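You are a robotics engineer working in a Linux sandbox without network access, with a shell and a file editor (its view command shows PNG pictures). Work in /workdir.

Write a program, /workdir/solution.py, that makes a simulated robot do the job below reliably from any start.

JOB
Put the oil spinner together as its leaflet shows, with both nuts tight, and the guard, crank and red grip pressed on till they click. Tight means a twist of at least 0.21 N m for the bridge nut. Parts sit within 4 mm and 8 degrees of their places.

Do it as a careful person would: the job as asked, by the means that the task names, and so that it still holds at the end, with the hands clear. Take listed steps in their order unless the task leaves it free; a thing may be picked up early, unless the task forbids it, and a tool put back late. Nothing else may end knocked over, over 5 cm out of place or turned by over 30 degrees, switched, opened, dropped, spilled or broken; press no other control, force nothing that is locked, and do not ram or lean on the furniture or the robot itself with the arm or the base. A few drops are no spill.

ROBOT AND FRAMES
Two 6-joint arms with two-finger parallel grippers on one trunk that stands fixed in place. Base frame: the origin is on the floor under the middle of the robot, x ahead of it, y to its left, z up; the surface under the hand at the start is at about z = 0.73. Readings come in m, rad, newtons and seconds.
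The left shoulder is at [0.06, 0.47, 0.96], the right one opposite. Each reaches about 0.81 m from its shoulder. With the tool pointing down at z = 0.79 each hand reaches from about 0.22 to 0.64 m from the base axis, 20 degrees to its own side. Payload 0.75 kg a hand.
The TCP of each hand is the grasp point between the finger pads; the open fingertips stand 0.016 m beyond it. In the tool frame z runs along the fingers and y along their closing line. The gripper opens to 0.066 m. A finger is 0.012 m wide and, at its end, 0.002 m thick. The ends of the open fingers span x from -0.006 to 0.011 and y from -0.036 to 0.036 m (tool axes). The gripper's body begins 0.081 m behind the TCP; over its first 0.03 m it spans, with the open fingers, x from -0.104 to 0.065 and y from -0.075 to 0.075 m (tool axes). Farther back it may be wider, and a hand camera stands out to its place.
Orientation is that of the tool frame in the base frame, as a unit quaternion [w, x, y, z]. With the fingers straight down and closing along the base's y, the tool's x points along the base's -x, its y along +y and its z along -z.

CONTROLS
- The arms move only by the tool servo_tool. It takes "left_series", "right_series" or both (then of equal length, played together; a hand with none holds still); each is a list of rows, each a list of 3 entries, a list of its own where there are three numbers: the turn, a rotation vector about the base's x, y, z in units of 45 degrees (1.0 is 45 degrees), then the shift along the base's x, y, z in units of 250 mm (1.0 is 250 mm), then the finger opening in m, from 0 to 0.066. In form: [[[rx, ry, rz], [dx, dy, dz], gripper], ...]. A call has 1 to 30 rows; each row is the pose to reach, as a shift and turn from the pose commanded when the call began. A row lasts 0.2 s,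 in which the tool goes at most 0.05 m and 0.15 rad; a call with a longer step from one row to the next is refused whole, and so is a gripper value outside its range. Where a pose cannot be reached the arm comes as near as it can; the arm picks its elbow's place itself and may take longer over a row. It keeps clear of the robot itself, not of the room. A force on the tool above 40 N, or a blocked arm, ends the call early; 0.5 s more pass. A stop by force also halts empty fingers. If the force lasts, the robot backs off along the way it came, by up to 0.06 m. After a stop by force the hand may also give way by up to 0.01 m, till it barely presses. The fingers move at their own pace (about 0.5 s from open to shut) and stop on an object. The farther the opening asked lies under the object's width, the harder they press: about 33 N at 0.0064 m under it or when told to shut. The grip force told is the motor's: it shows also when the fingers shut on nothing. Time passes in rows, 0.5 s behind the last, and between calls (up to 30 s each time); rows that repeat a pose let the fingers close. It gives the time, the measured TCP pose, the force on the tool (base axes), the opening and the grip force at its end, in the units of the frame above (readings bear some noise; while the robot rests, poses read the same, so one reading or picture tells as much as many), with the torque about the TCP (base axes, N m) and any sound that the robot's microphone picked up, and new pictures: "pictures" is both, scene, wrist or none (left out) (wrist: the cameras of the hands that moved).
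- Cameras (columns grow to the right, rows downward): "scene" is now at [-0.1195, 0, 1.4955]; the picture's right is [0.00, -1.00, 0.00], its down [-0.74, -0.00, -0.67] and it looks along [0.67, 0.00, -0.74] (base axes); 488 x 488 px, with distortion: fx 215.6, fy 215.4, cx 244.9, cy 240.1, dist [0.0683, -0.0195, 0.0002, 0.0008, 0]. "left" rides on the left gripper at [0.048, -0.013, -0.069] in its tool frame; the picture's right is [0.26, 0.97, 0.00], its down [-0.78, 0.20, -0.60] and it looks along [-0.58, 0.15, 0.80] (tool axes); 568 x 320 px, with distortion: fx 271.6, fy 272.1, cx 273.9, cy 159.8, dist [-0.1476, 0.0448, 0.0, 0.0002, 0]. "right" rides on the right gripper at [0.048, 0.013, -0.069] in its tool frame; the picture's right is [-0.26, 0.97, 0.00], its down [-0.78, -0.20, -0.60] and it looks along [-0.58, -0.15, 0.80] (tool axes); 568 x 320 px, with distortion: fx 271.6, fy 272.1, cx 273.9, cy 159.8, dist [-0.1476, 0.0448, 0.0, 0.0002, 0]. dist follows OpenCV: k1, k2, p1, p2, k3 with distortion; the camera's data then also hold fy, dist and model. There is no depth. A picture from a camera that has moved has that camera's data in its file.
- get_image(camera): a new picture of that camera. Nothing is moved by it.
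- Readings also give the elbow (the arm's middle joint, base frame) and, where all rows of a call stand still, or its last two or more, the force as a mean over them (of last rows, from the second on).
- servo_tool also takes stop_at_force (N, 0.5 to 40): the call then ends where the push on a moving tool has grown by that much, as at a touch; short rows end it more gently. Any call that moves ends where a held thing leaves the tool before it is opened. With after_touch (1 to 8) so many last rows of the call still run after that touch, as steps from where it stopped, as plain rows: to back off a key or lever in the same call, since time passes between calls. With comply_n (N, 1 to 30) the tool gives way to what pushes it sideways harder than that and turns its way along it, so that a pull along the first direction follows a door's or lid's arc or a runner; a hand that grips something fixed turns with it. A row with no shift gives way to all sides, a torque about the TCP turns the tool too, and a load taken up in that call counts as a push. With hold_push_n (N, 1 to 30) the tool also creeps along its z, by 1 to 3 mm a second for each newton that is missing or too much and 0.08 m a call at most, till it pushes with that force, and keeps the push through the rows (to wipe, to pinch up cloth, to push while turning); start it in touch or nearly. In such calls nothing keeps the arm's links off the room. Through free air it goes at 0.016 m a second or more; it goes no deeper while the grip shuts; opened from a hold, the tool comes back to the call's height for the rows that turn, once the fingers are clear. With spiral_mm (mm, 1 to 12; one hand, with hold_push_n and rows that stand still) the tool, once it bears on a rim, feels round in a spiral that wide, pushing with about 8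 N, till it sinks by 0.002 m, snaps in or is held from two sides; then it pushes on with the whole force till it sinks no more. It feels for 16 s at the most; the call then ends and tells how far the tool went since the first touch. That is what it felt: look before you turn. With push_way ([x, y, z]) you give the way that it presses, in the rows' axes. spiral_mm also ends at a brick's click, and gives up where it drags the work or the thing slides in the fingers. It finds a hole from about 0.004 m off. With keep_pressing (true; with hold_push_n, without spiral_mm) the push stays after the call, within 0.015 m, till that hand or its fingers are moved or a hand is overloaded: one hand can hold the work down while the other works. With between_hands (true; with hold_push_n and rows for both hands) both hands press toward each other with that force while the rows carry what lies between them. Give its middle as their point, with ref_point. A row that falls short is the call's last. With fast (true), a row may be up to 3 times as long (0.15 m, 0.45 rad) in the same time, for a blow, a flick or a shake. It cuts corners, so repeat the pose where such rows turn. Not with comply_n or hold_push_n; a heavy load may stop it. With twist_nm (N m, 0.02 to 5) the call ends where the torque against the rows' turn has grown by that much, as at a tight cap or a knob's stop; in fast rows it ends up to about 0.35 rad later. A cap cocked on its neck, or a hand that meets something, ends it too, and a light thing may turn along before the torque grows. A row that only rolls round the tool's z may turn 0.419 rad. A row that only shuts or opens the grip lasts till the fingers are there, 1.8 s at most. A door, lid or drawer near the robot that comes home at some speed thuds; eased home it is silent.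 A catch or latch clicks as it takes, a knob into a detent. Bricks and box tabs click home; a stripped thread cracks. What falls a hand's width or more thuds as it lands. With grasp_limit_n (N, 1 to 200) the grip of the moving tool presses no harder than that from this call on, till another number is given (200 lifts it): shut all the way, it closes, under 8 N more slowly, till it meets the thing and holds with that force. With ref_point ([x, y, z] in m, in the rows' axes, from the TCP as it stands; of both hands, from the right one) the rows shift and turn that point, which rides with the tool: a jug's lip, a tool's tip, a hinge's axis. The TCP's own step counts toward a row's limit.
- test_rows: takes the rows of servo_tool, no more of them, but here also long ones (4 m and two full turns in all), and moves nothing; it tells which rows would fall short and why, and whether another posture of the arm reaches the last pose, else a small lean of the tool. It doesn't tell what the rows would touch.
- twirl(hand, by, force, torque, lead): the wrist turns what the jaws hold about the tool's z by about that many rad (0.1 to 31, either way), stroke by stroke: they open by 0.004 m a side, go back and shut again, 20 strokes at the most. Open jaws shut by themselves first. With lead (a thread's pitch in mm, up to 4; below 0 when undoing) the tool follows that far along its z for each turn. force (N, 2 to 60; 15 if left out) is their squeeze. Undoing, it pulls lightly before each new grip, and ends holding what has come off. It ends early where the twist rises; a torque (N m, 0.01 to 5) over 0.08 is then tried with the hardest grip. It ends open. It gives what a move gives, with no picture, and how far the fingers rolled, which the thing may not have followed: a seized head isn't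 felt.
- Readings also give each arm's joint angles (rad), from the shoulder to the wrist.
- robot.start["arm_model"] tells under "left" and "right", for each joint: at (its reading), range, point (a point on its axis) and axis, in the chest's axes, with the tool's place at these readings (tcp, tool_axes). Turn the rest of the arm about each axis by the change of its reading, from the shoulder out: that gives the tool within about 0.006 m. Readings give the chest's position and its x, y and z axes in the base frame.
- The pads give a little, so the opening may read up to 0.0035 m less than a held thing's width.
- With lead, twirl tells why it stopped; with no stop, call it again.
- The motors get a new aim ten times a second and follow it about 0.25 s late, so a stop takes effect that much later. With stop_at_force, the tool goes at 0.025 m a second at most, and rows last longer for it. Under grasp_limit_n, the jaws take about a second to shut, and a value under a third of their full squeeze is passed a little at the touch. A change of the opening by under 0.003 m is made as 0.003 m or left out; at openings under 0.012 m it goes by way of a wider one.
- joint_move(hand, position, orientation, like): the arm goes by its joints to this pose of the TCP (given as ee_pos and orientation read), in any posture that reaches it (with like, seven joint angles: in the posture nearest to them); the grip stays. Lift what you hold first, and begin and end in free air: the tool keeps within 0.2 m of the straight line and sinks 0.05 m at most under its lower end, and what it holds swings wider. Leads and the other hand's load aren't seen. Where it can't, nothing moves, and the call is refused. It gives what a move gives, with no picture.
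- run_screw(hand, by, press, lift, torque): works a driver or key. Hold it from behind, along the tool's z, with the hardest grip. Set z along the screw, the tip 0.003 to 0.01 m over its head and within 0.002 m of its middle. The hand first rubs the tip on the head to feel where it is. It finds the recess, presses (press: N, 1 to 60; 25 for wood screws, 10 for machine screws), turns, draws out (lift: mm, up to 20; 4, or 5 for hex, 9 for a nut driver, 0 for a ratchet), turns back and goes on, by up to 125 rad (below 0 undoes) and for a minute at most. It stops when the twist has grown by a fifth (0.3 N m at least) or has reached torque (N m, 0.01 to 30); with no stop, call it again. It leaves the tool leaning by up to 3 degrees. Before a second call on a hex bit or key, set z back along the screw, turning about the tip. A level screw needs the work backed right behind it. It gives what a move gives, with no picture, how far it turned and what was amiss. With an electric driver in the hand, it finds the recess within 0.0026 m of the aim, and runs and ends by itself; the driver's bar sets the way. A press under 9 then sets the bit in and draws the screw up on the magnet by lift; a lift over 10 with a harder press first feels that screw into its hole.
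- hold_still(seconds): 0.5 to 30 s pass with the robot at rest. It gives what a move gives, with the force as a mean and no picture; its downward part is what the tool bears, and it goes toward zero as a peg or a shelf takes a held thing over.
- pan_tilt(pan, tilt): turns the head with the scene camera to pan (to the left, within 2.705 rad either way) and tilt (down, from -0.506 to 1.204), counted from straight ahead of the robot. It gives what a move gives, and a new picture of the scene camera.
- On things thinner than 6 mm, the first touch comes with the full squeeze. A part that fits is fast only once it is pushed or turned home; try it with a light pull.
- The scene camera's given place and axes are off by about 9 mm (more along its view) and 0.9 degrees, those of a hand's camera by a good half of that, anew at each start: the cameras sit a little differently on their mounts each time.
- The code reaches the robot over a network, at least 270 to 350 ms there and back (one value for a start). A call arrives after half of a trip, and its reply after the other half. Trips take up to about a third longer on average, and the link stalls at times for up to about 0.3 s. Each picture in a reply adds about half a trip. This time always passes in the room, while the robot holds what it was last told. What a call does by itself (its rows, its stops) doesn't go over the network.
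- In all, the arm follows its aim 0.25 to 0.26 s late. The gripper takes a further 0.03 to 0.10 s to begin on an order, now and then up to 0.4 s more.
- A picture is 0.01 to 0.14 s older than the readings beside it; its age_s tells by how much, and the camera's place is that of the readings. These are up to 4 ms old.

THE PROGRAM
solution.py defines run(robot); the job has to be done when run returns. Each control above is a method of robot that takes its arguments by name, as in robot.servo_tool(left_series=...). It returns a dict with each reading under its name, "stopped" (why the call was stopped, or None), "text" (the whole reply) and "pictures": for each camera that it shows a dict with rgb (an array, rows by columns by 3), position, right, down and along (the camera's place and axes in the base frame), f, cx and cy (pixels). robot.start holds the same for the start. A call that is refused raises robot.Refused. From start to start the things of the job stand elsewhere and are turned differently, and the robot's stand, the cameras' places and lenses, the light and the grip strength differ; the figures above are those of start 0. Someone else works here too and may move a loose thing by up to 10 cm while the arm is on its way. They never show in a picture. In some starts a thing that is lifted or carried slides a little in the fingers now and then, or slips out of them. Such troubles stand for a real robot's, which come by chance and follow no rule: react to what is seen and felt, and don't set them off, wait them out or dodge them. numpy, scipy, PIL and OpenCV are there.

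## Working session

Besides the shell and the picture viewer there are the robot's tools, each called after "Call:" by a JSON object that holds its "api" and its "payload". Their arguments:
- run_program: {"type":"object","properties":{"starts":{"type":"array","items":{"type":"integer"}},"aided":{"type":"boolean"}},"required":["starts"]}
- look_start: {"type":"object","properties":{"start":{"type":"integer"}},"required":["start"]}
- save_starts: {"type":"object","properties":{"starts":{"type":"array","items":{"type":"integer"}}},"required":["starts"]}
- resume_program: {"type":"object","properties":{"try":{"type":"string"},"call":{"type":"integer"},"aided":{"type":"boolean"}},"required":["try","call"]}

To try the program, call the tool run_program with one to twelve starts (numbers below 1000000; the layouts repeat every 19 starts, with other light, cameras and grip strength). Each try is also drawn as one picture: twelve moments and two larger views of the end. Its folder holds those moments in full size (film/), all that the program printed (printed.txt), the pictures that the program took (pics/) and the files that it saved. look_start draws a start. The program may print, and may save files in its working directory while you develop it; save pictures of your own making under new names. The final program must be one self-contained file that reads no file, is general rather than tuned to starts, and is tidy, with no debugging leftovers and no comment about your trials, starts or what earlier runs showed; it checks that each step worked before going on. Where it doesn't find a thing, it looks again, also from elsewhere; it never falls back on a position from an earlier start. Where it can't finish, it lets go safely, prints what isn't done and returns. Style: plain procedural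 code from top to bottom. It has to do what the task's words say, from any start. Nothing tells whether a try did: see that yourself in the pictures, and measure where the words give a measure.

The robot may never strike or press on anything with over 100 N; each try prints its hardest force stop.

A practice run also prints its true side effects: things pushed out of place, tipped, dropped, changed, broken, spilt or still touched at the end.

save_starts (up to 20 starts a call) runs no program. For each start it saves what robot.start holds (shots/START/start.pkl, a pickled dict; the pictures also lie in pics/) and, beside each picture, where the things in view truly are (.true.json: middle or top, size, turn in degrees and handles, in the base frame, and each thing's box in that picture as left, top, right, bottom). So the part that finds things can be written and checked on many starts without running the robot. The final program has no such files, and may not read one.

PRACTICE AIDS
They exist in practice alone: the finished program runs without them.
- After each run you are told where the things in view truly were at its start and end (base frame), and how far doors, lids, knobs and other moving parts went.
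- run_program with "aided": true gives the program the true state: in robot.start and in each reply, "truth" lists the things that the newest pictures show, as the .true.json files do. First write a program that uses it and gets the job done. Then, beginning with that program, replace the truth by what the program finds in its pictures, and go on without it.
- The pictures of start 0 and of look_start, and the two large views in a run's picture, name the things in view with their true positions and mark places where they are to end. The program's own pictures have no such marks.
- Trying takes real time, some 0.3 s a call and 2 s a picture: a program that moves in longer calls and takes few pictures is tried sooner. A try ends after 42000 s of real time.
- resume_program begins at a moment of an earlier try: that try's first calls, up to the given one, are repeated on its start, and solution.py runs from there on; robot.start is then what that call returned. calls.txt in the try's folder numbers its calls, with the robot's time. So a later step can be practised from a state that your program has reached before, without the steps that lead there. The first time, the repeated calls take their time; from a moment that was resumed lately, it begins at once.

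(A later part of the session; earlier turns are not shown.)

```bash
cd /workdir && cat src/f_plan.py src/g_motion.py
```

```text
# ---------------------------------------------------------------- planning

def cheapest(options, further_cost, tries=60):
    """Of (cost, choice) pairs the best one once further_cost(choice) is added, which is asked only where it matters."""
    best = (np.inf, None)
    for count, (cost, choice) in enumerate(sorted(options, key=lambda option: option[0])):
        if cost + 0.1 >= best[0] or count >= tries:
            break
        cost += further_cost(choice)
        if cost < best[0]:
            best = (cost, choice)
    return best


def strain(joints):
    """How awkward postures are: nearly straight at elbow or wrist, or near a joint's end. Endless if too much so."""
    bend, wrist, room = joints[..., 2] - BEND, joints[..., 4], np.minimum(joints - LOWEST, HIGHEST - joints).min(-1)
    cost = (3 * ramp(bend, 0.75, 0.22) ** 2 + 1.5 * ramp(wrist, 0.6, 0.25) ** 2 + 1.5 * ramp(room, 0.35, 0.06) ** 2
            + 0.08 * (joints[..., 3] ** 2 + joints[..., 5] ** 2))
    return np.where((bend < 0.22) | (wrist < 0.25) | (room < 0.06), np.inf, cost)


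def obstacles(hand, skip=None):
    """The points that a hand has to keep off; those of the other hand are left out if no hand is named."""
    clouds = [ROBOT_CLOUD, *ROOM['keep out']]
    clouds += [carry(pose_of(name), CLOUDS[name]) for name in THINGS if name != skip and THINGS[name]['on'] != hand]
    if hand:
        other = ARMS[OTHER[hand]]
        skin = surface(fingers(other['opening']) + HAND_BODY, 10 * MM)
        clouds += [carry(pose, skin) for pose in [tool_pose(OTHER[hand])] + other['claims']]
    return np.ascontiguousarray(np.concatenate(clouds).T)


def hand_gaps(hand, joints, model, cloud, floor):
    """The room that is left at the fingertips, and round the rest of the hand and the forearm."""
    pose = pose_at(hand, joints)
    heights = np.array([solid['points'] for solid in model]) @ pose[2, :3] + pose[2, 3]
    gaps = np.minimum(gaps_to(model, pose, cloud), heights.min(1) - floor)
    if pose[0, 3] < 0.35:  # the robot guards its own body by its commands, not by where the hand truly is
        gaps = np.minimum(gaps, gaps_to(model, frame((-3 * MM, 0, -4 * MM)) @ forward(hand, joints), ROBOT_CLOUD.T))
    return gaps[:2].min(), min(gaps[2:].min(), gaps_to(FOREARM_BODY, forearm_pose(hand, joints), cloud)[0])


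def lifted_posture(hand, joints, level, pull):
    """The posture with the tool raised to a level and drawn toward the shoulder."""
    pose = pose_at(hand, joints)
    wrist = pose[:3, 3] - pose[:3, 2] * HAND_LENGTH - SHOULDER[hand]
    height, out = wrist[2] + max(level - pose[2, 3], 0.03), np.hypot(*wrist[:2])
    share = min(max(out - pull, min(out, 0.3)), np.sqrt(0.6 ** 2 - height ** 2)) / out
    lifted = joints_for(hand, frame(np.r_[wrist[:2] * share, height] - wrist) @ pose)
    return lifted if strain(lifted) < np.inf and abs(lifted[3] - joints[3]) < 1 else np.r_[lifted[:3], joints[3:]]


def between(hand, start, goal, step):
    """Postures from start (left out) to goal, no point of the hand going farther than about step at a time."""
    poses = np.array([forward(hand, joints) for joints in np.linspace(start, goal, 5)])
    moves = np.diff(poses, axis=0)
    longest = np.maximum(np.linalg.norm(moves[:, :3, 3], axis=1), 0.2 * np.linalg.norm(moves[:, :3, :3], axis=(1, 2)))
    return list(np.linspace(start, goal, int(4 * longest.max() / step) + 2)[1:])


def plan_route(hand, goal, opening):
    """The corners of a way to the goal posture that keeps the hand and its load off everything, or None."""
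    start, load = ARMS[hand]['joints'], holding(hand)
    model, cloud = fingers(opening) + HAND_BODY, obstacles(hand)

    def room_at(joints):
        pose, gaps = pose_at(hand, joints), list(hand_gaps(hand, joints, model, cloud, ROOM['floor']))
        if load:
            carried = pose @ THINGS[load]['pose']
            gaps += [gaps_to(KIT[load]['model'], carried, cloud).min(),
                     (CLOUDS[load] @ carried[2, :3]).min() + carried[2, 3] - ROOM['floor']]
        return pose[:3, 3], np.array(gaps)

    ends = [room_at(start), room_at(goal)]

    def risk(corners):
        total = 0
        for a, b in zip([start] + corners, corners):
            for joints in between(hand, a, b, 25 * MM):
                place, gaps = room_at(joints)
                wanted = np.min([room - 2 * MM + 0.25 * np.linalg.norm(place - end) for end, room in ends], 0)
                total += np.sum((np.maximum(np.minimum(wanted, 28 * MM) - gaps, 0) / (10 * MM)) ** 2)
                if (gaps < np.minimum(np.minimum(ends[0][1], ends[1][1]) - 4 * MM, 2 * MM)).any():
                    return np.inf
        return total

    routes = [[goal]] + [[lifted_posture(hand, start, level, first), lifted_posture(hand, goal, level, last), goal]
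                         for level in (0.85, 0.91, 0.97, 1.03, 1.1)
                         for first, last in ((0, 0), (0.07, 0), (0, 0.07), (0.15, 0.15))]
    return cheapest([(np.abs(np.diff([start] + route, axis=0)).sum(0) @ (1, 1, 0.5, 0.2, 0.2, 0.1), route)
                     for route in routes], risk)[1]


def plan_viewpoint(hand, target, distance, slope, heading=None):
    """A free posture that shows the target from about so far, looking down at a slope along a heading, or None."""
    heading = bearing_of(target - SHOULDER[hand]) if heading is None else heading
    model, cloud, mount = fingers(WIDE) + HAND_BODY, obstacles(hand), ARMS[hand]['mount']
    screens = [(KIT[name]['model'], inverse(pose_of(name))) for name in THINGS
               if np.linalg.norm(middle_of(name) - target) > SIZES[name] + 5 * MM]
    screens.append((HAND_BODY, inverse(tool_pose(OTHER[hand]))))
    costs, cameras = zip(*[(2 * aside ** 2 + 4 * steeper ** 2 + 3 * (farther - 1),
                            frame(target, UP * (heading + aside)) @ about_y(np.pi / 2 + slope + steeper)
                            @ frame(-UP * distance * farther, (0, 12 * DEG, 0)))
                           for aside in np.arange(-90, 91, 15) * DEG for farther in (1, 1.15, 1.35, 1.7, 2.2, 3)
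                           for steeper in np.arange(-50, 41, 10) * DEG if 0 < slope + steeper < 110 * DEG])
    postures = joints_for(hand, np.array(cameras) @ about_z(np.pi / 2) @ inverse(mount))

    def hindrance(joints):
        gap = min(hand_gaps(hand, joints, model, cloud, ROOM['floor']))
        eye = (pose_at(hand, joints) @ mount)[:3, 3]
        hidden = any(hidden_by(solids, carry(back, [target]), carry(back, eye))[0] for solids, back in screens)
        return np.inf if gap < 18 * MM else 2 * ramp(gap, 30 * MM, 18 * MM) + 5 * hidden

    return cheapest(zip(costs + 0.5 * strain(postures), postures), hindrance, 400)[1]


def list_grasps(name):
    """Tool poses in the part's frame, by kind (hold and lean) and heading, with each kind's cost and width."""
    headings = (90, 270) if name == 'bridge' else range(0, 360, 10)
    leans = range(-180, 180, 5) if name in SMALL else range(-60, 61, 5)
    poses, costs, widths = zip(*[(frame(np.array([-back, aside, up]) * MM) @ about_y(np.pi - lean * DEG) @ frame(-PAD),
                                  cost, width) for back, aside, up, width, cost in KIT[name]['holds'] for lean in leans])
    return {'tools': np.array([about_z(heading * DEG) for heading in headings]) @ np.array(poses)[:, None],
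            'costs': np.array(costs), 'widths': np.array(widths) * MM}


def backed_off(tools):
    """Where the open hand waits before it takes a part and after it has let go."""
    return frame(UP * 20 * MM) @ tools @ frame(-UP * 22 * MM)


def seat_of(name, height=None):
    """A part's pose in its seat, or at a height (mm) on its way there, as told by the thing that guides it."""
    part = KIT[name]
    place = np.r_[part['seat'][:2], height or part['seat'][2]]
    guide = part.get('guides', ['base'])[-1 if place[2] < part['seat'][2] + 20 else 0]
    guide = guide if guide in things_on('base') else 'base'
    return frame(carry(pose_of(guide), (place - KIT[guide]['seat']) * MM), pose_of('base')[:3, :3])


def new_stand(name, hand, pose, seat=False, bother=0, swing=()):
    """All grasps of one hand on a part that lies, or is to lie, at this pose, with the cost of the arm's posture."""
    if name not in GRASPS:
        GRASPS[name] = list_grasps(name)
    tools = pose @ GRASPS[name]['tools']
    passed = [tools, backed_off(tools)]
    if seat:
        rise = (KIT[name]['gates'][0] - KIT[name]['seat'][2] + 12) * MM
        passed += [frame(UP * rise * share) @ tools for share in (0.5, 1)]
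    passed += [pose @ about_z(angle * DEG) @ GRASPS[name]['tools'] for angle in swing]
    joints = joints_for(hand, np.array(passed))
    slant = np.arccos(np.clip(-tools[..., 2, 2], -1, 1))
    cost = (strain(joints).max(0) + GRASPS[name]['costs'][:, None] + bother + 4 * tools[..., 2, 1] ** 2
            + (1 + len(swing)) * (slant / (50 * DEG)) ** 2)
    floor = floor_under(name, pose)
    lowest = (tools[..., 2, :3] @ HAND_CORNERS.T).min(-1) + tools[..., 2, 3]
    barred = (slant > 72 * DEG) | (lowest < floor + 0.5 * MM) | (np.ptp(joints, axis=0).max(-1) > 2.5)
    return {'name': name, 'hand': hand, 'pose': pose, 'seat': seat, 'joints': joints, 'floor': floor, 'crowding': {},
            'cost': np.where(barred, np.inf, cost)}


def floor_under(name, pose):
    """How low the fingers may go beside a part: to the table only if it lies flat there, clear of the board."""
    leaning = 0.2 < abs(pose[2, 2]) < 0.99 or name not in SMALL
    return BOARD if leaning else np.clip(carry(pose, CLOUDS[name])[:, 2].min(), TABLE, BOARD)


def opening_for(stand, grasp):
    width = GRASPS[stand['name']]['widths'][grasp[0]]
    return width + (14 if not stand['seat'] else 10 if width > 6 * MM else 6) * MM


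def crowding(stand, grasp):
    """The cost of the little room that the hand has with this grasp."""
    hand = stand['hand']
    if 'cloud' not in stand:
        own = carry(stand['pose'], CLOUDS[stand['name']])[:0 if stand['seat'] else None]
        place = stand['pose'][:3, 3]
        stand['cloud'] = within(np.c_[obstacles(None, stand['name']), own.T], place - 0.33, place + 0.33)
    if grasp not in stand['crowding']:
        cost, model = 0, fingers(opening_for(stand, grasp)) + HAND_BODY
        for joints in stand['joints'][(slice(None), *grasp)]:
            if cost < np.inf:
                tips, body = hand_gaps(hand, joints, model, stand['cloud'], stand['floor'])
                cost = max(cost, np.inf if tips < 0.5 * MM or body < 3 * MM else
                           2 * ramp(tips, 3.5 * MM, 0.5 * MM) ** 2 + 6 * ramp(body, 14 * MM, 3 * MM) ** 3)
        stand['crowding'][grasp] = cost
    return stand['crowding'][grasp]


def alike_grasps(stand):
    """The stand's costs and grasps in rows; the grasps of a row are the same but for the part's symmetry."""
    kinds, headings = stand['cost'].shape
    alike = KIT[stand['name']]['turns'] or headings
    return stand['cost'].reshape(-1, alike), np.moveaxis(np.indices((kinds, headings)), 0, -1).reshape(-1, alike, 2)


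def best_grasp(stand, row):
    costs, grasps = alike_grasps(stand)
    return cheapest(zip(costs[row], map(tuple, grasps[row])), lambda grasp: crowding(stand, grasp))


def chosen(stand, row):
    """The stand with the best grasp of a row: its tool pose, the openings and the postures that the arm passes."""
    grasp, grasps = best_grasp(stand, row)[1], GRASPS[stand['name']]
    expect(grasp, f"no hand has room to handle the {stand['name']}")
    return {**{key: stand[key] for key in ('name', 'hand', 'pose', 'seat')}, 'row': row,
            'tool': stand['pose'] @ grasps['tools'][grasp], 'width': grasps['widths'][grasp[0]],
            'opening': opening_for(stand, grasp), 'postures': stand['joints'][(slice(None), *grasp)]}


def carry_options(starts, goals):
    return [(cost, (start, goal, row)) for start in starts for goal in goals if start['hand'] == goal['hand']
            for row, cost in enumerate(alike_grasps(start)[0].min(1) + alike_grasps(goal)[0].min(1)) if cost < np.inf]


def plan_carry(starts, goals):
    """The cost, and the two stands and the row of grasps, of the best way to bring a part from one pose to another."""
    def further_cost(choice):
        cost = 0
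        for stand in choice[:2]:
            if cost < np.inf:
                cost += best_grasp(stand, choice[2])[0] - alike_grasps(stand)[0][choice[2]].min()
        return cost
    return cheapest(carry_options(starts, goals), further_cost, 400)


def free_spots(name):
    """Places amid the kit's first layout, hence on the board, with room for this part and the fingers round it."""
    grid = np.array([(x, y) for x in np.arange(0.24, 0.7, 0.01) for y in np.arange(-0.5, 0.6, 0.01)])
    radius = np.linalg.norm(CLOUDS[name][:, :2] - MIDDLES[name][:2], axis=1).max()
    inside = np.array([cv2.pointPolygonTest(ROOM['board'], tuple(point), True) for point in grid])
    room = np.minimum(cKDTree(obstacles(None, name)[:2].T).query(grid)[0], inside + 0.03) - radius
    spots = []
    while room.max() > 0.012 and len(spots) < 10:
        spots.append((3 * ramp(room.max(), 0.045, 0.012) ** 2, grid[room.argmax()]))
        room[np.linalg.norm(grid - spots[-1][1], axis=1) < 0.07] = 0
    return spots


def resting(name, place, turn, floor=BOARD):
    """The pose of a part that is turned so, has its middle over a place and touches the floor."""
    middle = carry(turn, MIDDLES[name])
    return frame((place[0] - middle[0], place[1] - middle[1], floor - (CLOUDS[name] @ turn[2, :3]).min())) @ turn


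def plan_move(name, to_seat=True):
    """The next carry for a part: to its seat, or to a free spot from where a hand gets it there better."""
    starts = [new_stand(name, hand, pose_of(name)) for hand in HANDS]
    seats = [new_stand(name, hand, seat_of(name), True) for hand in HANDS]
    direct = plan_carry(starts, seats) if to_seat else (np.inf, None)
    choice = direct[1] if direct[0] < 7 else plan_detour(name, starts, seats, direct[0]) or direct[1]
    expect(choice, f'no hand has room to take the {name}')
    return chosen(choice[0], choice[2]), chosen(choice[1], choice[2])


def plan_set_down(name, hand, row):
    """A free spot for a part that is in the hand already."""
    stands = [new_stand(name, hand, resting(name, spot, about_z(angle * DEG)), bother=tightness)
              for tightness, spot in free_spots(name) for angle in range(0, 360, 30 if KIT[name]['turns'] else 360)]
    expect(stands, f'there is no room to put the {name} down')
    return chosen(min(stands, key=lambda stand: best_grasp(stand, row)[0]), row)


def plan_hold(name):
    """The best grasp for turning a nut that sits on its stud."""
    seats = [new_stand(name, hand, seat_of(name), True, swing=(-40, 40)) for hand in HANDS]
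    choice = plan_carry(seats, seats)[1]
    expect(choice, f'no hand has room to hold the {name}')
    stand = chosen(*choice[1:])
    rise = frame(pose_of(name)[:3, 3] - stand['pose'][:3, 3])
    return {**stand, 'pose': rise @ stand['pose'], 'tool': rise @ stand['tool']}


def plan_swing(stand):
    """The tool's poses in the nut's frame, in the way that tightens it, as far round as arm and room allow."""
    name, hand, seat = stand['name'], stand['hand'], seat_of(stand['name'])
    hold = inverse(stand['pose']) @ stand['tool']
    model, cloud, swing = fingers(stand['opening']) + HAND_BODY, obstacles(hand, name), [hold]
    for way in (1, -1):
        joints = joints_for(hand, seat @ hold)
        for angle in np.arange(7.5, 150, 7.5):
            tool = about_z(way * angle * DEG) @ hold
            before, joints = joints, joints_for(hand, seat @ tool)
            cramped = strain(joints) > 1.8 or hand_gaps(hand, joints, model, cloud, BOARD)[1] < 12 * MM
            if (cramped and angle > 30) or strain(joints) == np.inf or np.abs(joints - before).max() > 1:
                break
            swing.insert(0 if way > 0 else len(swing), tool)
    return np.array(swing)


def plan_touch(name, hand, options, opening):
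    """Of (cost, tool pose in the frame of a part's seat) pairs, the best for a hand that is to press on the part."""
    model, cloud, seat = fingers(opening) + HAND_BODY, obstacles(None, name), seat_of(name)
    costs, tools = zip(*options)

    def tightness(tool):
        tips, body = hand_gaps(hand, joints_for(hand, seat @ tool), model, cloud, BOARD)
        return 9 * ramp(tips, 4 * MM, 0) + 9 * ramp(body, 9 * MM, 0)

    strains = [strain(joints_for(hand, raised(seat, rise) @ np.array(tools))) for rise in (0, 40 * MM * (name != 'guard'))]
    return cheapest(zip(costs + np.max(strains, 0), tools), tightness, 400)


def plan_detour(name, starts, seats, most):
    """The first carry of the best way to the seat by a free spot, or None if that costs too much."""
    now = pose_of(name)
    yaws = [about_z(angle * DEG) for angle in range(0, 360, 30)]
    turns = [(0, turn) for turn in (yaws if KIT[name]['turns'] else yaws[:1])]
    turns += [(4, yaw @ about_y(KIT[name].get('lying', 95) * DEG)) for yaw in yaws if name in SMALL and now[2, 2] < 0.6]
    options = []
    for tightness, spot in free_spots(name):
        for bother, turn in turns:
            stops = [new_stand(name, hand, resting(name, spot, turn)) for hand in HANDS]
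            there, on = [min([cost for cost, _ in carry_options(*leg)] + [most])
                         for leg, most in (((starts, stops), np.inf), ((stops, seats), 25))]
            options.append((3 + tightness + bother + there + on, (stops, there + on)))
    cost, choice = cheapest(options, lambda option: plan_carry(starts, option[0])[0] - option[1]
                            + min(plan_carry(option[0], seats)[0], 25), 14)
    return plan_carry(starts, choice[0])[1] if cost < most else None


# ---------------------------------------------------------------- moving the soft arms

FRICTION = np.array([2, 12, 6, 2, 2, 2]) * 0.001        # rad by which a turning joint trails its command
STIFFNESS = np.array([150, 250, 235, 72, 70, 25.0])     # N m per rad
TRUST = np.array([0.25, 0.4, 0.35, 0.15, 0.15, 0.15])    # share of a small miss that is put down to the command
PARKED = {hand: frame((0.3, SHOULDER[hand][1] * 1.1, 1.08), (0, 170 * DEG, 0)) for hand in HANDS}


def jacobian(hand, joints):
    """The tool's shift and turn for each joint's turn."""
    pose = forward(hand, joints)
    moved = [forward(hand, joints + step) for step in np.eye(6) * 1e-5]
    return np.array([np.r_[m[:3, 3] - pose[:3, 3], rotvec(m[:3, :3] @ pose[:3, :3].T)] for m in moved]).T / 1e-5


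def sag(hand, joints):
    """How far the joints' commands lie from where the arm's weight lets them rest."""
    slopes, pose = jacobian(hand, joints), forward(hand, joints)
    tipping = np.cross(slopes[3:].T, pose[:3, 2])[:, 2]
    return np.r_[0, 0.04 * (slopes[2, 1] - HAND_LENGTH * tipping[1]), -0.008, 0.009 * tipping[3:]]


def send(hand, aims, rest=2, opening=None, **options):
    """Sets the fingers, plays joint commands as rows of the tool, and lets the arm come to rest on the last."""
    arm, reply = ARMS[hand], None
    if opening is not None:
        arm['grip'], aims = opening, [arm['aim']] + aims
    aims = aims + aims[-1:] * rest
    for first in range(0, len(aims), 30):
        start, rows = forward(hand, arm['aim']), []
        for aim in aims[first:first + 30]:
            arm['aim'] = np.clip(aim, np.r_[LOWEST[:2], BEND + 0.1, LOWEST[3:]] + 0.01, HIGHEST - 0.01)
            pose = forward(hand, arm['aim'])
            rows.append([list(rotvec(pose[:3, :3] @ start[:3, :3].T) / (45 * DEG)),
                         list((pose[:3, 3] - start[:3, 3]) / 0.25), float(np.clip(arm['grip'], 0, WIDE))])
        reply = take_readings(ROOM['robot'].servo_tool(**{hand + '_series': rows}, **options))
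        if reply['stopped'] or any('out of reach' in key for key in reply):
            arm['aim'] = arm['joints'] + sag(hand, arm['joints'])
            arm['width'] = np.inf if 'left the tool' in reply['text'] else arm['width']
            raise RuntimeError(f"the {hand} arm stopped short: {reply['stopped'] or 'out of reach'}")
    return reply


def travel(hand, goal, opening=None):
    """Takes the hand through free air to a posture, slowly near both ends."""
    arm = ARMS[hand]
    expect(goal is not None, f'the {hand} hand has nowhere to go')
    route = plan_route(hand, goal, max(arm['opening'], opening or 0))
    expect(route, f'the {hand} hand has no free way')
    fine = np.array([arm['joints']] + [joints for a, b in zip([arm['joints']] + route, route)
                                       for joints in between(hand, a, b, 4 * MM) + [b] * 3 * (b is not goal)])
    fastest, k, aims = 6 if holding(hand) else 7, 0, []
    while k < len(fine) - 1:
        ahead = k + int(np.clip(min(2 + k / 2, (len(fine) - k) / 2), 1, fastest))
        aims.append(fine[ahead] + sag(hand, fine[ahead]) + FRICTION * np.tanh((fine[ahead] - fine[k]) / 0.003))
        k = ahead
    arm['grip'] = arm['grip'] if opening is None else opening
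    send(hand, [aim for a, b in zip([arm['aim']] + aims, aims) for aim in between(hand, a, b, 38 * MM)])
    arm['aim'] = arm['aim'] - 0.6 * (goal - arm['joints'])


def parked(hand):
    return np.abs(ARMS[hand]['joints'] - backward(hand, PARKED[hand])).max() < 0.06


def park(hand):
    """Takes the hand out of the way; a move by the joints then sets its command to a known pose."""
    joints = backward(hand, PARKED[hand])
    if 'base' in THINGS and not parked(hand):
        travel(hand, joints)
    x, y, z, w = Rotation.from_matrix(PARKED[hand][:3, :3]).as_quat()
    take_readings(ROOM['robot'].joint_move(hand=hand, position=list(PARKED[hand][:3, 3]), orientation=[w, x, y, z],
                                           like=list(np.insert(joints, 2, 0))))
    ARMS[hand]['aim'] = joints


def steer(hand, pose, push=0.0, point=PAD, free=True):
    """One straight move to a pose near by."""
    start = tool_pose(hand)
    shift, turn = pose[:3, 3] - start[:3, 3], rotvec(pose @ inverse(start))
    shares = np.linspace(0, 1, int(max(np.linalg.norm(shift), 0.08 * np.linalg.norm(turn)) / (5 * MM)) + 2)
    follow(hand, [nudged(start, shift * share, turn * share) for share in shares[1:]], push, point, free)


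def follow(hand, poses, push=0.0, point=PAD, free=True, **options):
    """Takes the tool through poses; each joint is led by its play, and bent for a downward push at a point.

    Commands are only given as steps, so what the joints then lack tells where the command truly stands;
    the more surely if the hand is in free air.
    """
    arm, start = ARMS[hand], tool_pose(hand)
    path = joints_for(hand, np.array([start] + poses))
    path += arm['joints'] - path[0]
    leads = FRICTION * np.clip(np.diff(path, axis=0) / 0.0015, -1, 1)
    wrench = -push * np.r_[UP, np.cross(start[:3, :3] @ point, UP)]
    aims = [joints + lead + sag(hand, joints) + jacobian(hand, joints).T @ wrench / STIFFNESS
            for joints, lead in list(zip(path, np.r_[leads[:1], leads]))[len(poses) == 1:]]
    send(hand, [aim for a, b in zip([arm['aim']] + aims, aims) for aim in between(hand, a, b, 38 * MM)], 1, **options)
    lack = np.clip(path[-2], path[-1] + leads[-1] - FRICTION, path[-1] + leads[-1] + FRICTION) - arm['joints']
    if free and not push:
        expect(abs(arm['force'][2]) < 15, f'the {hand} hand is held up')
        arm['aim'] = arm['aim'] - lack * (TRUST + (0.85 - TRUST) * ramp(np.abs(lack).max(), 0.006, 0.025))
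    elif not push:
        arm['aim'] = arm['aim'] - 0.6 * TRUST * lack / max(np.abs(lack).max() / 0.008, 1)


def miss(hand, pose, point):
    """By how much a point that rides with the tool is off, and by what angle the tool is."""
    now = tool_pose(hand)
    return carry(now, point) - carry(pose, point), np.linalg.norm(rotvec(now @ inverse(pose)))


def settle(hand, pose, tolerance=0.8 * MM, point=PAD, free=True):
    for count in range(10 if free else 5):
        shift, turn = miss(hand, pose, point)
        if max(np.hypot(*shift[:2]), abs(shift[2]) / 2, turn * 0.07) < tolerance * (1 + 0.1 * count):
            return
        steer(hand, pose, free=free)


def glide(hand, pose, step=20 * MM):
    """Goes straight to a pose near by, making up after each step for what the joints trailed."""
    start = tool_pose(hand)
    shift, turn = pose[:3, 3] - start[:3, 3], rotvec(pose @ inverse(start))
    count = int(max(np.linalg.norm(shift), 0.08 * np.linalg.norm(turn)) / step) + 1
    for share in np.arange(1, count + 1) / count:
        steer(hand, nudged(start, shift * share, turn * share))


def feed(hand, pose, point=PAD, slack=0.0, most=9, way=1):
    """Goes straight down (or up) to a pose till it is there or held back by so many newtons; returns what is left.

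    Within slack the hand is left to follow a guide sideways.
    """
    push, step, shift = 0, 3 * MM, miss(hand, pose, point)[0]
    for _ in range(50):
        if way * shift[2] < 0.6 * MM or push > most or ARMS[hand]['force'][2] > 32:
            break
        aside = unit(shift[:2]) * min(np.hypot(*shift[:2]), slack)
        drop = min(step, way * shift[2] + 0.3 * MM)
        steer(hand, frame((*aside, shift[2] - way * drop)) @ pose, way * push, point, False)
        before, shift = shift[2], miss(hand, pose, point)[0]
        went = way * (before - shift[2]) > 0.35 * drop + 0.1 * MM * push
        push, step = (max(push - 3, 0), min(step + 1 * MM, 7 * MM)) if went else (push + 3, 2 * MM)
    return way * shift[2]


def set_grip(hand, opening, **options):
    send(hand, [], 2, opening, **options)


def ease(hand):
    """Takes the push out of the arm, so that it stays where it is when it comes free."""
    arm = ARMS[hand]
    send(hand, between(hand, arm['aim'], arm['joints'] + sag(hand, arm['joints']), 8 * MM), 1)
```

```bash
cd /workdir && cat src/h_find.py src/j_run.py; cat dev/hooks.py dev/j_full.py dev/mk.sh dev/l.sh dev/tr.sh
```

```text
# ---------------------------------------------------------------- finding things

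def spot(name, views, middle, span, count=4):
    """Scores and poses on the table within a span of a place, best first, in which the pictures seem to show a thing."""
    cell, side = 4 * MM, 15
    offsets = (np.indices((side, side)).reshape(2, -1) - side // 2) * cell
    yaws = np.arange(0, 360 / max(KIT[name]['turns'], 1), {'base': 15, 'bridge': 7.5, 'crank': 20}.get(name, 360)) * DEG
    xs, ys = np.arange(0.2, 0.86, side * cell), np.arange(-0.69, 0.72, side * cell)
    scores = np.zeros((min(len(views), 4), len(yaws), len(xs), side, len(ys), side), np.float32)
    colour = COLOURS.index(KIT[name]['model'][0]['colour'])
    eyes = [inverse(camera_pose(view)) for view in views]
    for i, j in np.ndindex(len(xs), len(ys)):
        if (np.abs((xs[i], ys[j]) - middle[:2]) > span).any():
            continue
        probes = [carry(eye, np.c_[offsets.T + (xs[i], ys[j]), np.full(side * side, BOARD + 10 * MM)]) for eye in eyes]
        probes = [points[in_sight(view, points)] for view, points in zip(views, probes)]
        for rank, k in enumerate(np.argsort([-np.sum(1 / np.linalg.norm(points, axis=1)) for points in probes])[:4]):
            u, v = project(views[k], probes[k]).astype(int).T
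            moves = np.r_[eyes[k][:3, :2] @ offsets, np.zeros((3, side * side))]
            for n, yaw in enumerate(yaws if views[k]['colours'][colour, v, u].sum() > 200 or name == 'guard' else ()):
                pose = eyes[k] @ resting(name, (xs[i], ys[j]), about_z(yaw))
                edges = visible_edges([(views[k], KIT[name]['model'], 1)], [pose], 5)[0]
                expected = SIZES[name] * views[k]['focal'][0] / np.linalg.norm(pose[:3, 3])
                scores[rank, n, i, :, j] = (suitability(views[k], edges, moves, 3).reshape(side, side)
                                            / max(edges['weight'].sum(), 0.8 * expected))
    scores = maximum_filter(scores.reshape(len(scores), len(yaws), len(xs) * side, -1), (1, 1, 2, 2))
    scores = np.sort(scores, 0)[-2:].mean(0)
    best = scores.max(0)
    grid = np.moveaxis(np.indices(best.shape), 0, -1) * cell + (xs[0], ys[0]) + offsets[:, 0]
    for other in set(things_on('table')) - {name}:
        taken = cKDTree(carry(pose_of(other), CLOUDS[other])[:, :2])
        best[taken.query(grid, distance_upper_bound=9 * MM)[0] < np.inf] = 0
    found = []
    while len(found) < count and best.max() > 0.15:
        i, j = np.unravel_index(best.argmax(), best.shape)
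        found.append((best[i, j], resting(name, grid[i, j], about_z(yaws[scores[:, i, j].argmax()]))))
        best[np.linalg.norm(grid - grid[i, j], axis=-1) < 25 * MM] = 0
    return found


def ways_to_lie(name, guess):
    """Poses in which a thing may lie near a guess, the likeliest first, each with its scatter in mm and degrees."""
    place, yaw = carry(guess, MIDDLES[name]), bearing_of(guess[:3, 0])
    for turn in range(0, 360, 15 if name == 'pan' else 360):
        yield resting(name, place, about_z(yaw)) @ about_z(turn * DEG), (6, 6, 0.4), (0.3, 0.3, 8)
    if name in SMALL + ('crank',):
        yield resting(name, place, about_z(yaw), TABLE), (6, 6, 0.4), (0.3, 0.3, 8)
    if name == 'crank':
        yield resting(name, place, about_z(yaw)), (6, 6, 3), 10
    for tilt, count in ((180, 1), (35, 6), (80, 8), (140, 6)) if name in SMALL else ():
        for heading in np.arange(count) * 2 * np.pi / count:
            yield resting(name, place, about_z(heading) @ about_y(tilt * DEG), TABLE + 3 * MM), (6, 6, 4), 18


def recognise(name, views, guess):
    """Fits a thing in each way that it may lie near the guess, keeps the best and returns its score."""
    best = (-1, guess)
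    for pose, shift, turn in ways_to_lie(name, guess):
        believe(name, 'table', pose, shift, turn)
        trial = weigh(views, [name])
        score = trial['edges'] * min(1, 0.4 + trial['colour'])
        if score > best[0] + 0.01 * (name in SMALL):
            best = (score, varied(name, trial['change']))
        if best[0] > 0.8 and name != 'pan':
            break
    lay_down(name, best[1])
    return best[0]


def lay_down(name, pose, shift=2):
    """Notes a thing as lying on the table, and as lying flat if it nearly does."""
    if name == 'bush' and pose[2, 2] < 0:  # it is the same either way up
        pose = nudged(pose, turn=pose[:3, 0] * np.pi, pivot=carry(pose, MIDDLES[name]))
    axis = UP * np.sign(pose[2, 2])
    if abs(pose[2, 2]) > np.cos(8 * DEG):
        pose = nudged(pose, turn=turn_onto(pose[:3, 2], axis), pivot=carry(pose, MIDDLES[name]))
        foot = carry(pose, CLOUDS[name])[:, 2].min() if axis[2] < 0 else pose[2, 3]
        floor = BOARD if foot > (BOARD + TABLE) / 2 else TABLE
        believe(name, 'table', raised(pose, floor - foot), (shift, shift, 0.3), (0.3, 0.3, shift))
    else:
        believe(name, 'table', pose, shift, 4)


def look_at(hand, target, distance, slope, heading=None):
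    travel(hand, plan_viewpoint(hand, np.array(target), distance, slope * DEG, heading), WIDE)
    return hand_view(hand)


def nearer_hand(place):
    return 'left' if place[1] > 0 else 'right'


def fit_mount(hand, views):
    """Finds how the camera sits on the hand from the fingers that it sees."""
    def mount(x):
        return nudged(ARMS[hand]['mount'], x[:3] * 4 * MM, x[3:] * 0.3 * DEG)
    items = [({**view, 'open': view['open'] | True}, fingers(view['arms'][hand]['opening'], 1), 1) for view in views]
    ARMS[hand]['mount'] = mount(fit(items, lambda x: [inverse(mount(x))] * len(views), 6)[0])
    for view in views:
        mask_fingers(view)


def calibrate(hand):
    """Learns an arm's errors from pictures of the base from several sides; returns these pictures."""
    target = carry(pose_of('base'), (-0.025, 0, 0.05))
    heading, side = bearing_of(target - SHOULDER[hand]), np.sign(SHOULDER[hand][1])
    views = [look_at(hand, target, distance, slope, heading + side * aside * DEG) for distance, slope, aside in
             ((0.4, 50, 10), (0.34, 45, 40), (0.34, 70, 30), (0.34, 60, -35), (0.36, 40, -20), (0.45, 30, 5))]
    fit_mount(hand, views[:4])
    seen = [observe([view], ['base'], 0.5) for view in views]
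    seen = [done or observe([view], ['base'], 0.5) for done, view in zip(seen, views)]
    expect(sum(seen) >= 4, f'the {hand} camera does not make out the base')
    return views


def survey(hand, slope):
    """Pictures from above of one hand's half of the table."""
    make_room(hand)
    place, side = pose_of('base')[:3, 3], np.sign(SHOULDER[hand][1])
    return [look_at(hand, place + (x, side * y, 0), 0.33, slope)
            for x, y in ((-0.15, 0.15), (0.03, 0.24), (0.06, 0.43), (-0.12, 0.42))]


def find(name, views, middle, span):
    """Looks closely at the places where the pictures seem to show a part, till it is made out at one of them."""
    THINGS.pop(name, None)
    tried = []
    for _, guess in spot(name, views, middle, span):
        place = carry(guess, MIDDLES[name])
        hand = nearer_hand(place)
        make_room(hand)
        heading, distance = bearing_of(place - SHOULDER[hand]), 0.11 + 1.3 * SIZES[name]
        close = [look_at(hand, place, distance, slope, heading + aside * DEG) for slope, aside in ((65, -25), (45, 25))]
        tried.append((recognise(name, close, guess), THINGS.pop(name)['pose'], close))
        if tried[-1][0] > (0.7 if tried[:-1] else 0.6):
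            break
    score, pose, close = max(tried, key=lambda each: each[0], default=(0, None, None))
    if score > 0.55:
        lay_down(name, pose)
        for view in close:
            observe([view], [name])
    return score > 0.55


def search(name, near=None, views=()):
    """Finds a part: in the pictures given or near a place, and failing that in new pictures of the whole table."""
    whole = pose_of('base')[:3, 3] - (0.04, 0, 0), (0.27, 0.58)
    if near is not None:
        hand, place = nearer_hand(near), np.r_[near[:2], BOARD]
        THINGS.pop(name, None)
        make_room(hand)
        heading = bearing_of(place - SHOULDER[hand])
        if find(name, [look_at(hand, place, 0.33, 65, heading + aside * DEG) for aside in (-30, 30)], place, 0.15):
            return
    elif views and find(name, views, *whole):
        return
    for slope in (75, 50):
        if find(name, [view for hand in HANDS for view in survey(hand, slope)], *whole):
            return
    raise RuntimeError(f'the {name} is not to be seen')


def make_room(hand):
    """Parks the other hand unless it is well on its own side."""
    other = OTHER[hand]
    if tool_pose(other)[1, 3] * np.sign(SHOULDER[other][1]) < 0.3:
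        park(other)


def wake_up(robot):
    """Parks the hands, finds the base, learns the arms' errors and finds the parts."""
    ROOM.update({'robot': robot, 'keep out': [], 'floor': BOARD + 0.13, 'part': None, 'fast': set()})
    for hand in HANDS:
        side = np.sign(SHOULDER[hand][1])
        ahead = unit(np.array([-0.578, side * 0.153, 0.8015]))
        right = unit(np.cross(ahead, UP))
        mount = frame((0.0478, -side * 0.0127, -0.0695), np.stack([right, np.cross(ahead, right), ahead], 1))
        ARMS[hand] = {'errors': np.zeros(22), 'mount': mount, 'grip': WIDE, 'width': np.inf, 'seen at': np.zeros(6),
                      'claims': [], 'at work': None}
        COVARIANCE[SLOTS[hand], SLOTS[hand]] = ARM_SCATTER ** 2
    take_readings(robot.start)
    for hand in HANDS:
        park(hand)
    guesses = spot('base', [scene_view()], np.array([0.5, 0]), (0.25, 0.35))
    expect(guesses, 'the base is not to be seen')
    believe('base', 'table', raised(guesses[0][1], BOARD - guesses[0][1][2, 3]), (20, 20, 0.1), (0.05, 0.05, 6))
    views = []
    for hand in HANDS:
        make_room(hand)
        views += calibrate(hand)
        ROOM['keep out'] = [SURROUNDINGS + pose_of('base')[:3, 3]]
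        views += survey(hand, 65)
    for name in ('lid', 'basket', 'bridge', 'guard', 'pan'):
        search(name, views=views)
    ROOM['floor'] = BOARD
    footprints = np.concatenate([carry(pose_of(name), CLOUDS[name])[:, :2] for name in THINGS])
    ROOM['board'] = cv2.convexHull(footprints.astype(np.float32))
    for name in ('cup', 'bearing', 'bush', 'crank', 'grip') + NUTS:
        search(name, views=views)


# ---------------------------------------------------------------- the job

def leave_off():
    """Puts down what is still held, and takes both hands away."""
    for hand in HANDS:
        try:
            if holding(hand):
                recover(holding(hand))
            free_hands()
            park(hand)
        except (RuntimeError, ROOM['robot'].Refused) as error:
            print(f'while leaving off: {error}')


def run(robot):
    done = []
    try:
        wake_up(robot)
        install('grip', to_seat=False)  # lying on its side, it could roll off the table
        for name in PARTS:
            install(name)
            done.append(name)
        expect(inspect('bridge'), 'the spinner is not to be seen')
        done = [name for name in done if in_seat(name)]
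    except (RuntimeError, robot.Refused) as error:
        print(f'giving up: {error}')
    leave_off()
    missing = [name for name in PARTS if name not in done]
    print('not done: ' + ', '.join(missing) if missing else 'the spinner is put together')


# ================================================================ dev hooks
import pickle, time, os, traceback, copy
np.set_printoptions(precision=1, suppress=True, linewidth=220)
_stream = open('dev.pkl', 'wb')
class Stream(list):
    def __init__(s, kind): s.kind = kind
    def append(s, record):
        pickle.dump((s.kind, record), _stream); _stream.flush()
        if s: s[-1] = None
        list.append(s, record)
DEV = {**{k: Stream(k) for k in ('calls', 'views', 'obs', 'marks')}, 'truth': {}, 'n': 0, 't0': time.time(), 'tag': '', 'log': open('log.txt', 'w')}

def note(*a):
    print(f"[{DEV['n']}]", *a, file=DEV['log'], flush=True)

class Spy:
    def __init__(s, robot): s.r = robot; s.start = robot.start; s.Refused = robot.Refused
    def __getattr__(s, k):
        def call(**kw):
            r = getattr(s.r, k)(**kw); DEV['n'] += 1
            if r.get('truth'):
                DEV['things'] = r['truth']['things'] if isinstance(r['truth'], dict) else r['truth']
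                for t in DEV['things']:
                    if t['name'] in TRUE_NAMES and t['name'] != 'bridge nut':
                        n = TRUE_NAMES[t['name']]; old = DEV['truth'].get(n); DEV['truth'][n] = t
                        if old and THINGS.get(n, {}).get('on') not in HANDS and np.linalg.norm(np.subtract(old['centre'], t['centre'])) > 0.0035: note('MOVED', n, old['centre'], t['centre'], 'tilt', t['tilt'])
            odd = {a: b for a, b in r.items() if not a.startswith(('left_', 'right_')) and 'allow a turn' not in a and a not in ('text', 't', 'pictures', 'truth', 'taken', 'chest position', 'chest axes', 'head pan, tilt', 'stops so far') and b}
            if odd: note('ODD', str(odd)[:170]); trace('ODD', str(odd)[:100])
            DEV['calls'].append(dict(n=DEV['n'], k=k, tag=[f.name for f in traceback.extract_stack()[-7:-1]], r={a: b for a, b in r.items() if a not in ('pictures', 'text')}, aim={h: ARMS[h].get('aim') for h in ARMS}))
            return r
        return call

def pack(view):
    if 'id' not in view:
        view['id'] = len(DEV['views'])
        DEV['views'].append({**{k: view[k] for k in ('focal', 'centre', 'dist', 'hand', 'arms', 'pose', 'id') if k in view}, 'n': DEV['n'], 'things': DEV.get('things'),
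                             'png': cv2.imencode('.png', view['image'].astype(np.uint8))[1]})
    return view['id']

def snapshot():
    return dict(copy.deepcopy(dict(arms=ARMS, things=THINGS, cov=COVARIANCE)), room={k: copy.copy(v) for k, v in ROOM.items() if k not in ('robot', 'survey')})

def versus(name):
    if name not in THINGS: return ''
    m = middle_of(name); t = DEV['truth'].get(name)
    if name in NUTS: t = min([t for t in DEV.get('things', []) if t['name'] == 'bridge nut'], key=lambda t: np.linalg.norm(t['centre'] - m), default=None)
    p = pose_of(name); s = f"{name}@{THINGS[name]['on']} {m * 1000} tilt {np.arccos(np.clip(p[2, 2], -1, 1)) / DEG:.1f}"
    if KIT[name]['turns']: s += f" yaw {bearing_of(p[:3, 0]) / DEG:.1f}"
    if t: s += f" | err {(m - t['centre']) * 1000} T{t['tilt']} Y{wrapped((t['yaw'] + 90) * DEG) / DEG:.0f}"
    return s

def hook(f):
    g = globals()[f.__name__[2:]]
    globals()[f.__name__[2:]] = lambda *a, **k: f(g, *a, **k)

@hook
def h_hand_view(g, hand):
    v = g(hand); pack(v); return v
@hook
def h_scene_view(g):
    v = g(); pack(v); return v
@hook
def h_weigh(g, *a, **k):
    r = g(*a, **k); DEV.setdefault('trial', r); return r
@hook
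def h_adopt(g, trial):
    DEV['jumped'] = trial is not DEV['trial']; DEV['trial'] = trial; g(trial)
@hook
def h_observe(g, views, names, *a, **k):
    DEV.pop('trial', None); DEV['jumped'] = False; before = snapshot(); t = time.time(); ok = g(views, names, *a, **k); tr = DEV['trial']
    DEV['obs'].append(dict(f='observe', views=[pack(v) for v in views], names=list(names), a=a, k=k, before=before, after=snapshot(), change=tr['change'], ok=ok))
    note(f"obs{len(DEV['obs']) - 1}", ''.join(v['hand'][0] for v in views), 'ok' if ok else 'FAIL', f"{names[0]}:{tr['edges']:.2f}" + ' JUMP' * DEV['jumped'], f"x2={tr['surprise']:.0f} {time.time() - t:.1f}s", versus(names[0]))
    return ok
@hook
def h_recognise(g, name, views, guess):
    before = snapshot(); t = time.time(); s = g(name, views, guess)
    DEV['obs'].append(dict(f='recognise', views=[pack(v) for v in views], names=[name], guess=guess, before=before, after=snapshot(), ok=True))
    note(f"obs{len(DEV['obs']) - 1} recognise {s:.2f} {time.time() - t:.1f}s", versus(name)); return s
@hook
def h_spot(g, name, views, *a):
    before = snapshot(); t = time.time(); r = g(name, views, *a)
    DEV['obs'].append(dict(f='spot', a=a, views=[pack(v) for v in views], names=[name], before=before, after=before, ok=True))
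    note(f"obs{len(DEV['obs']) - 1} spot {name} {time.time() - t:.1f}s", *[f'{s:.2f}{carry(p, MIDDLES[name])[:2] * 1000}' for s, p in r]); return r

_print = print
def print(*a, **k):
    if 'file' not in k: note('PRINT', *a)
    _print(*a, **k)
class Enough(Exception): pass
def dev_run(robot, job):
    try:
        job(Spy(robot))
    except Exception:
        print(traceback.format_exc()[-300:]); note(traceback.format_exc())
    finally:
        import resource
        note(f"real {time.time() - DEV['t0']:.0f}s from {time.strftime('%X', time.gmtime(DEV['t0']))} cpu {time.process_time():.0f}s mem {resource.getrusage(0).ru_maxrss // 1000}")

def short(v): return '[' + ' '.join(f'{x:.1f}' for x in v) + ']'
def trace(*a): print(f"[{DEV['n']}]", *a, file=DEV.setdefault('trace', open('trace.txt', 'a')), flush=True)
@hook
def h_steer(g, hand, pose, *a, **k):
    before = tool_pose(hand); g(hand, pose, *a, **k); arm = ARMS[hand]
    n = holding(hand); pt = THINGS[n]['pose'][:3, 3] if n else PAD
    m, t = miss(hand, pose, pt)
    trace(hand[0], traceback.extract_stack()[-3].name, 'want', short((carry(pose, pt) - carry(before, pt)) * 1000), 'miss', short(m * 1000), f'{t / DEG:.1f}d z={(carry(tool_pose(hand), pt)[2] - BOARD) * 1000:.1f}', 'F', short(arm['force']), f'push {a[0]} ' + tru(n or ROOM['part'] or 'grip') if a and a[0] else '')
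def traced(fname):
    g = globals()[fname]
    def f(hand, *a, **k):
        before = tool_pose(hand); r = g(hand, *a, **k); arm = ARMS[hand]
        trace(hand[0], fname.upper(), 'moved', short(miss(hand, before, PAD)[0] * 1000), f"open {arm['opening'] * 1000:.1f}", 'F', short(arm['force']), 'T', np.round(arm['torque'] * 100), 'lag', np.round((arm['aim'] - arm['joints'] - sag(hand, arm['joints'])) * 1000).astype(int))
        return r
    globals()[fname] = f
for fname in ('ease', 'set_grip'): traced(fname)
@hook
def h_plan_move(g, name, *a):
    t = time.time(); r = g(name, *a)
    if r:
        txt = ''
        for st in r[:2]:
            tool = st['tool']
            txt += f" | strain {strain(st['postures']).max():.1f} az {bearing_of(tool[:3, 2] - tool[:3, 0]) / DEG:.0f} slant {np.arccos(min(1, -tool[2, 2])) / DEG:.0f} at {short(st['pose'][:3, 3] * 1000)}"
        note('PLAN', name, r[0]['hand'], 'seat' if r[1]['seat'] else 'spot', txt, f'{time.time() - t:.1f}s')
    return r
def logged(fname):
    g = globals()[fname]
    def f(*a, **k):
        DEV.setdefault('marks', []).append(dict(n=DEV['n'], f=fname, args=copy.deepcopy([{x: y for x, y in v.items() if x != 'cloud'} if isinstance(v, dict) else v for v in a]), state=snapshot()))
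        who = a[0]['name'] if a and isinstance(a[0], dict) else a[0] if a else ''
        note(f"mark{len(DEV['marks']) - 1} >>", fname, who); trace('>>', fname, who)
        r = g(*a, **k)
        if np.ndim(r) == 0 and r is not None and r is not True and r is not np.True_: note('<<', fname, r if not isinstance(r, float) else f'{r * 1000:.1f}')
        return r
    globals()[fname] = f
for fname in ('install', 'take', 'put_down', 'bring_over', 'slide_on', 'let_go', 'put_on', 'press_home', 'screw_down', 'press_guard', 'press_top', 'inspect', 'recover'):
    if fname in globals(): logged(fname)

@hook
def h_twist_on(g, hand):
    r = g(hand); arm = ARMS[hand]; t = [x for x in DEV.get('things', []) if x['name'] == 'bridge nut']
    t = min(t, key=lambda x: np.linalg.norm(x['centre'] - tool_pose(hand)[:3, 3])) if t else {}
    trace(f"TWIST {r:.2f} open {arm['opening'] * 1000:.1f} T {np.round(arm['torque'] * 100)} roll {arm['torque'] @ tool_pose(hand)[:3, 2] * 100:.0f} nut {t.get('centre')} {t.get('yaw')} " + tru('base'))
    return r
def resume_state(robot, blob):
    import base64, zlib
    m = pickle.loads(zlib.decompress(base64.b64decode(blob))); s = m['state']
    ARMS.update(s['arms']); THINGS.update(s['things']); COVARIANCE[:] = s['cov']; ROOM.update(s['room']); ROOM['robot'] = robot
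    ROOM.setdefault('fast', set()); [(a.setdefault('at work', None), a.setdefault('width', np.inf)) for a in ARMS.values()]
    for a in ARMS.values(): a['aim'] = a['aim'] - a.pop('bias', 0)
    old = {h: ARMS[h]['joints'] for h in HANDS}; take_readings(robot.start); DEV['n'] = m['n']
    for name in PARTS: GRASPS[name] = list_grasps(name)
    note('resumed; joints differ by', [np.round((ARMS[h]['joints'] - old[h]) * 1000) for h in HANDS])
    return m['args']

def tru(*names):
    return ' '.join(f"{n}{[int(round(v * 1000)) for v in DEV['truth'][n]['centre']]}T{DEV['truth'][n]['tilt']}" for n in names if n in DEV['truth'])
def end_mark():
    DEV.setdefault('marks', []).append(dict(n=DEV['n'], f='end', args=[], state=snapshot())); note(f"mark{len(DEV['marks']) - 1} end")

_run = run
def run(robot):
    dev_run(robot, _run)
#!/bin/bash
# mk.sh JOB [RUN MARK]: builds the dev solution; with RUN MARK embeds that state as BLOB for resume_program
cd /workdir && cat src/*.py dev/truth.py dev/hooks.py dev/$1.py > solution.py
if [ -n "$2" ]; then python - $2 $3 <<'P' >> solution.py
import sys,glob,pickle,base64,zlib
a,_,b=sys.argv[1].partition('_'); d=glob.glob(f'/workdir/runs/{int(a):03d}_start{b or "*"}')[0]
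sys.path.insert(0,'/workdir/dev'); from rd import read_run
m=read_run(sys.argv[1])['marks'][int(sys.argv[2])]
for x in m['args']:
    if isinstance(x,dict) and 'joints' in x: x['joints']=None; x['cost']=None
print('BLOB =',repr(base64.b64encode(zlib.compress(pickle.dumps(m)))))
print(d,'call',m['n'],m['f'],file=sys.stderr)
P
fi
python -m py_compile solution.py && rm -rf __pycache__
#!/bin/bash
# l.sh RUN from to : shortest log
/workdir/dev/lg.sh "$@" | grep -v "mark.*\(put_on\|bring\|take\)" | sed -E 's/ x2=[0-9]+//; s/( (cup|pan|bush|basket|guard|lid|bridge|base|right nut|left nut|bearing|crank):[0-9.]+)( (cup|pan|bush|basket|guard|lid|bridge|base|right nut|left nut|bearing|crank):[0-9.]+)+/\1/; s/strain/s/g' | cut -c1-150
#!/bin/bash
d=$(ls -d /workdir/runs/$(printf %03d ${1%%_*})_start$([[ $1 == *_* ]] && echo ${1##*_} || echo '*') | head -1)
awk -v f=${2:-0} -v t=${3:-99999} '/^\[/{n=substr($1,2)+0; if(n>=f && n<=t) print}' $d/trace.txt | grep -v "ODD .'stops so far'" | sed -E 's/\[ +/[/g; s/  +/ /g' | cut -c1-150
```

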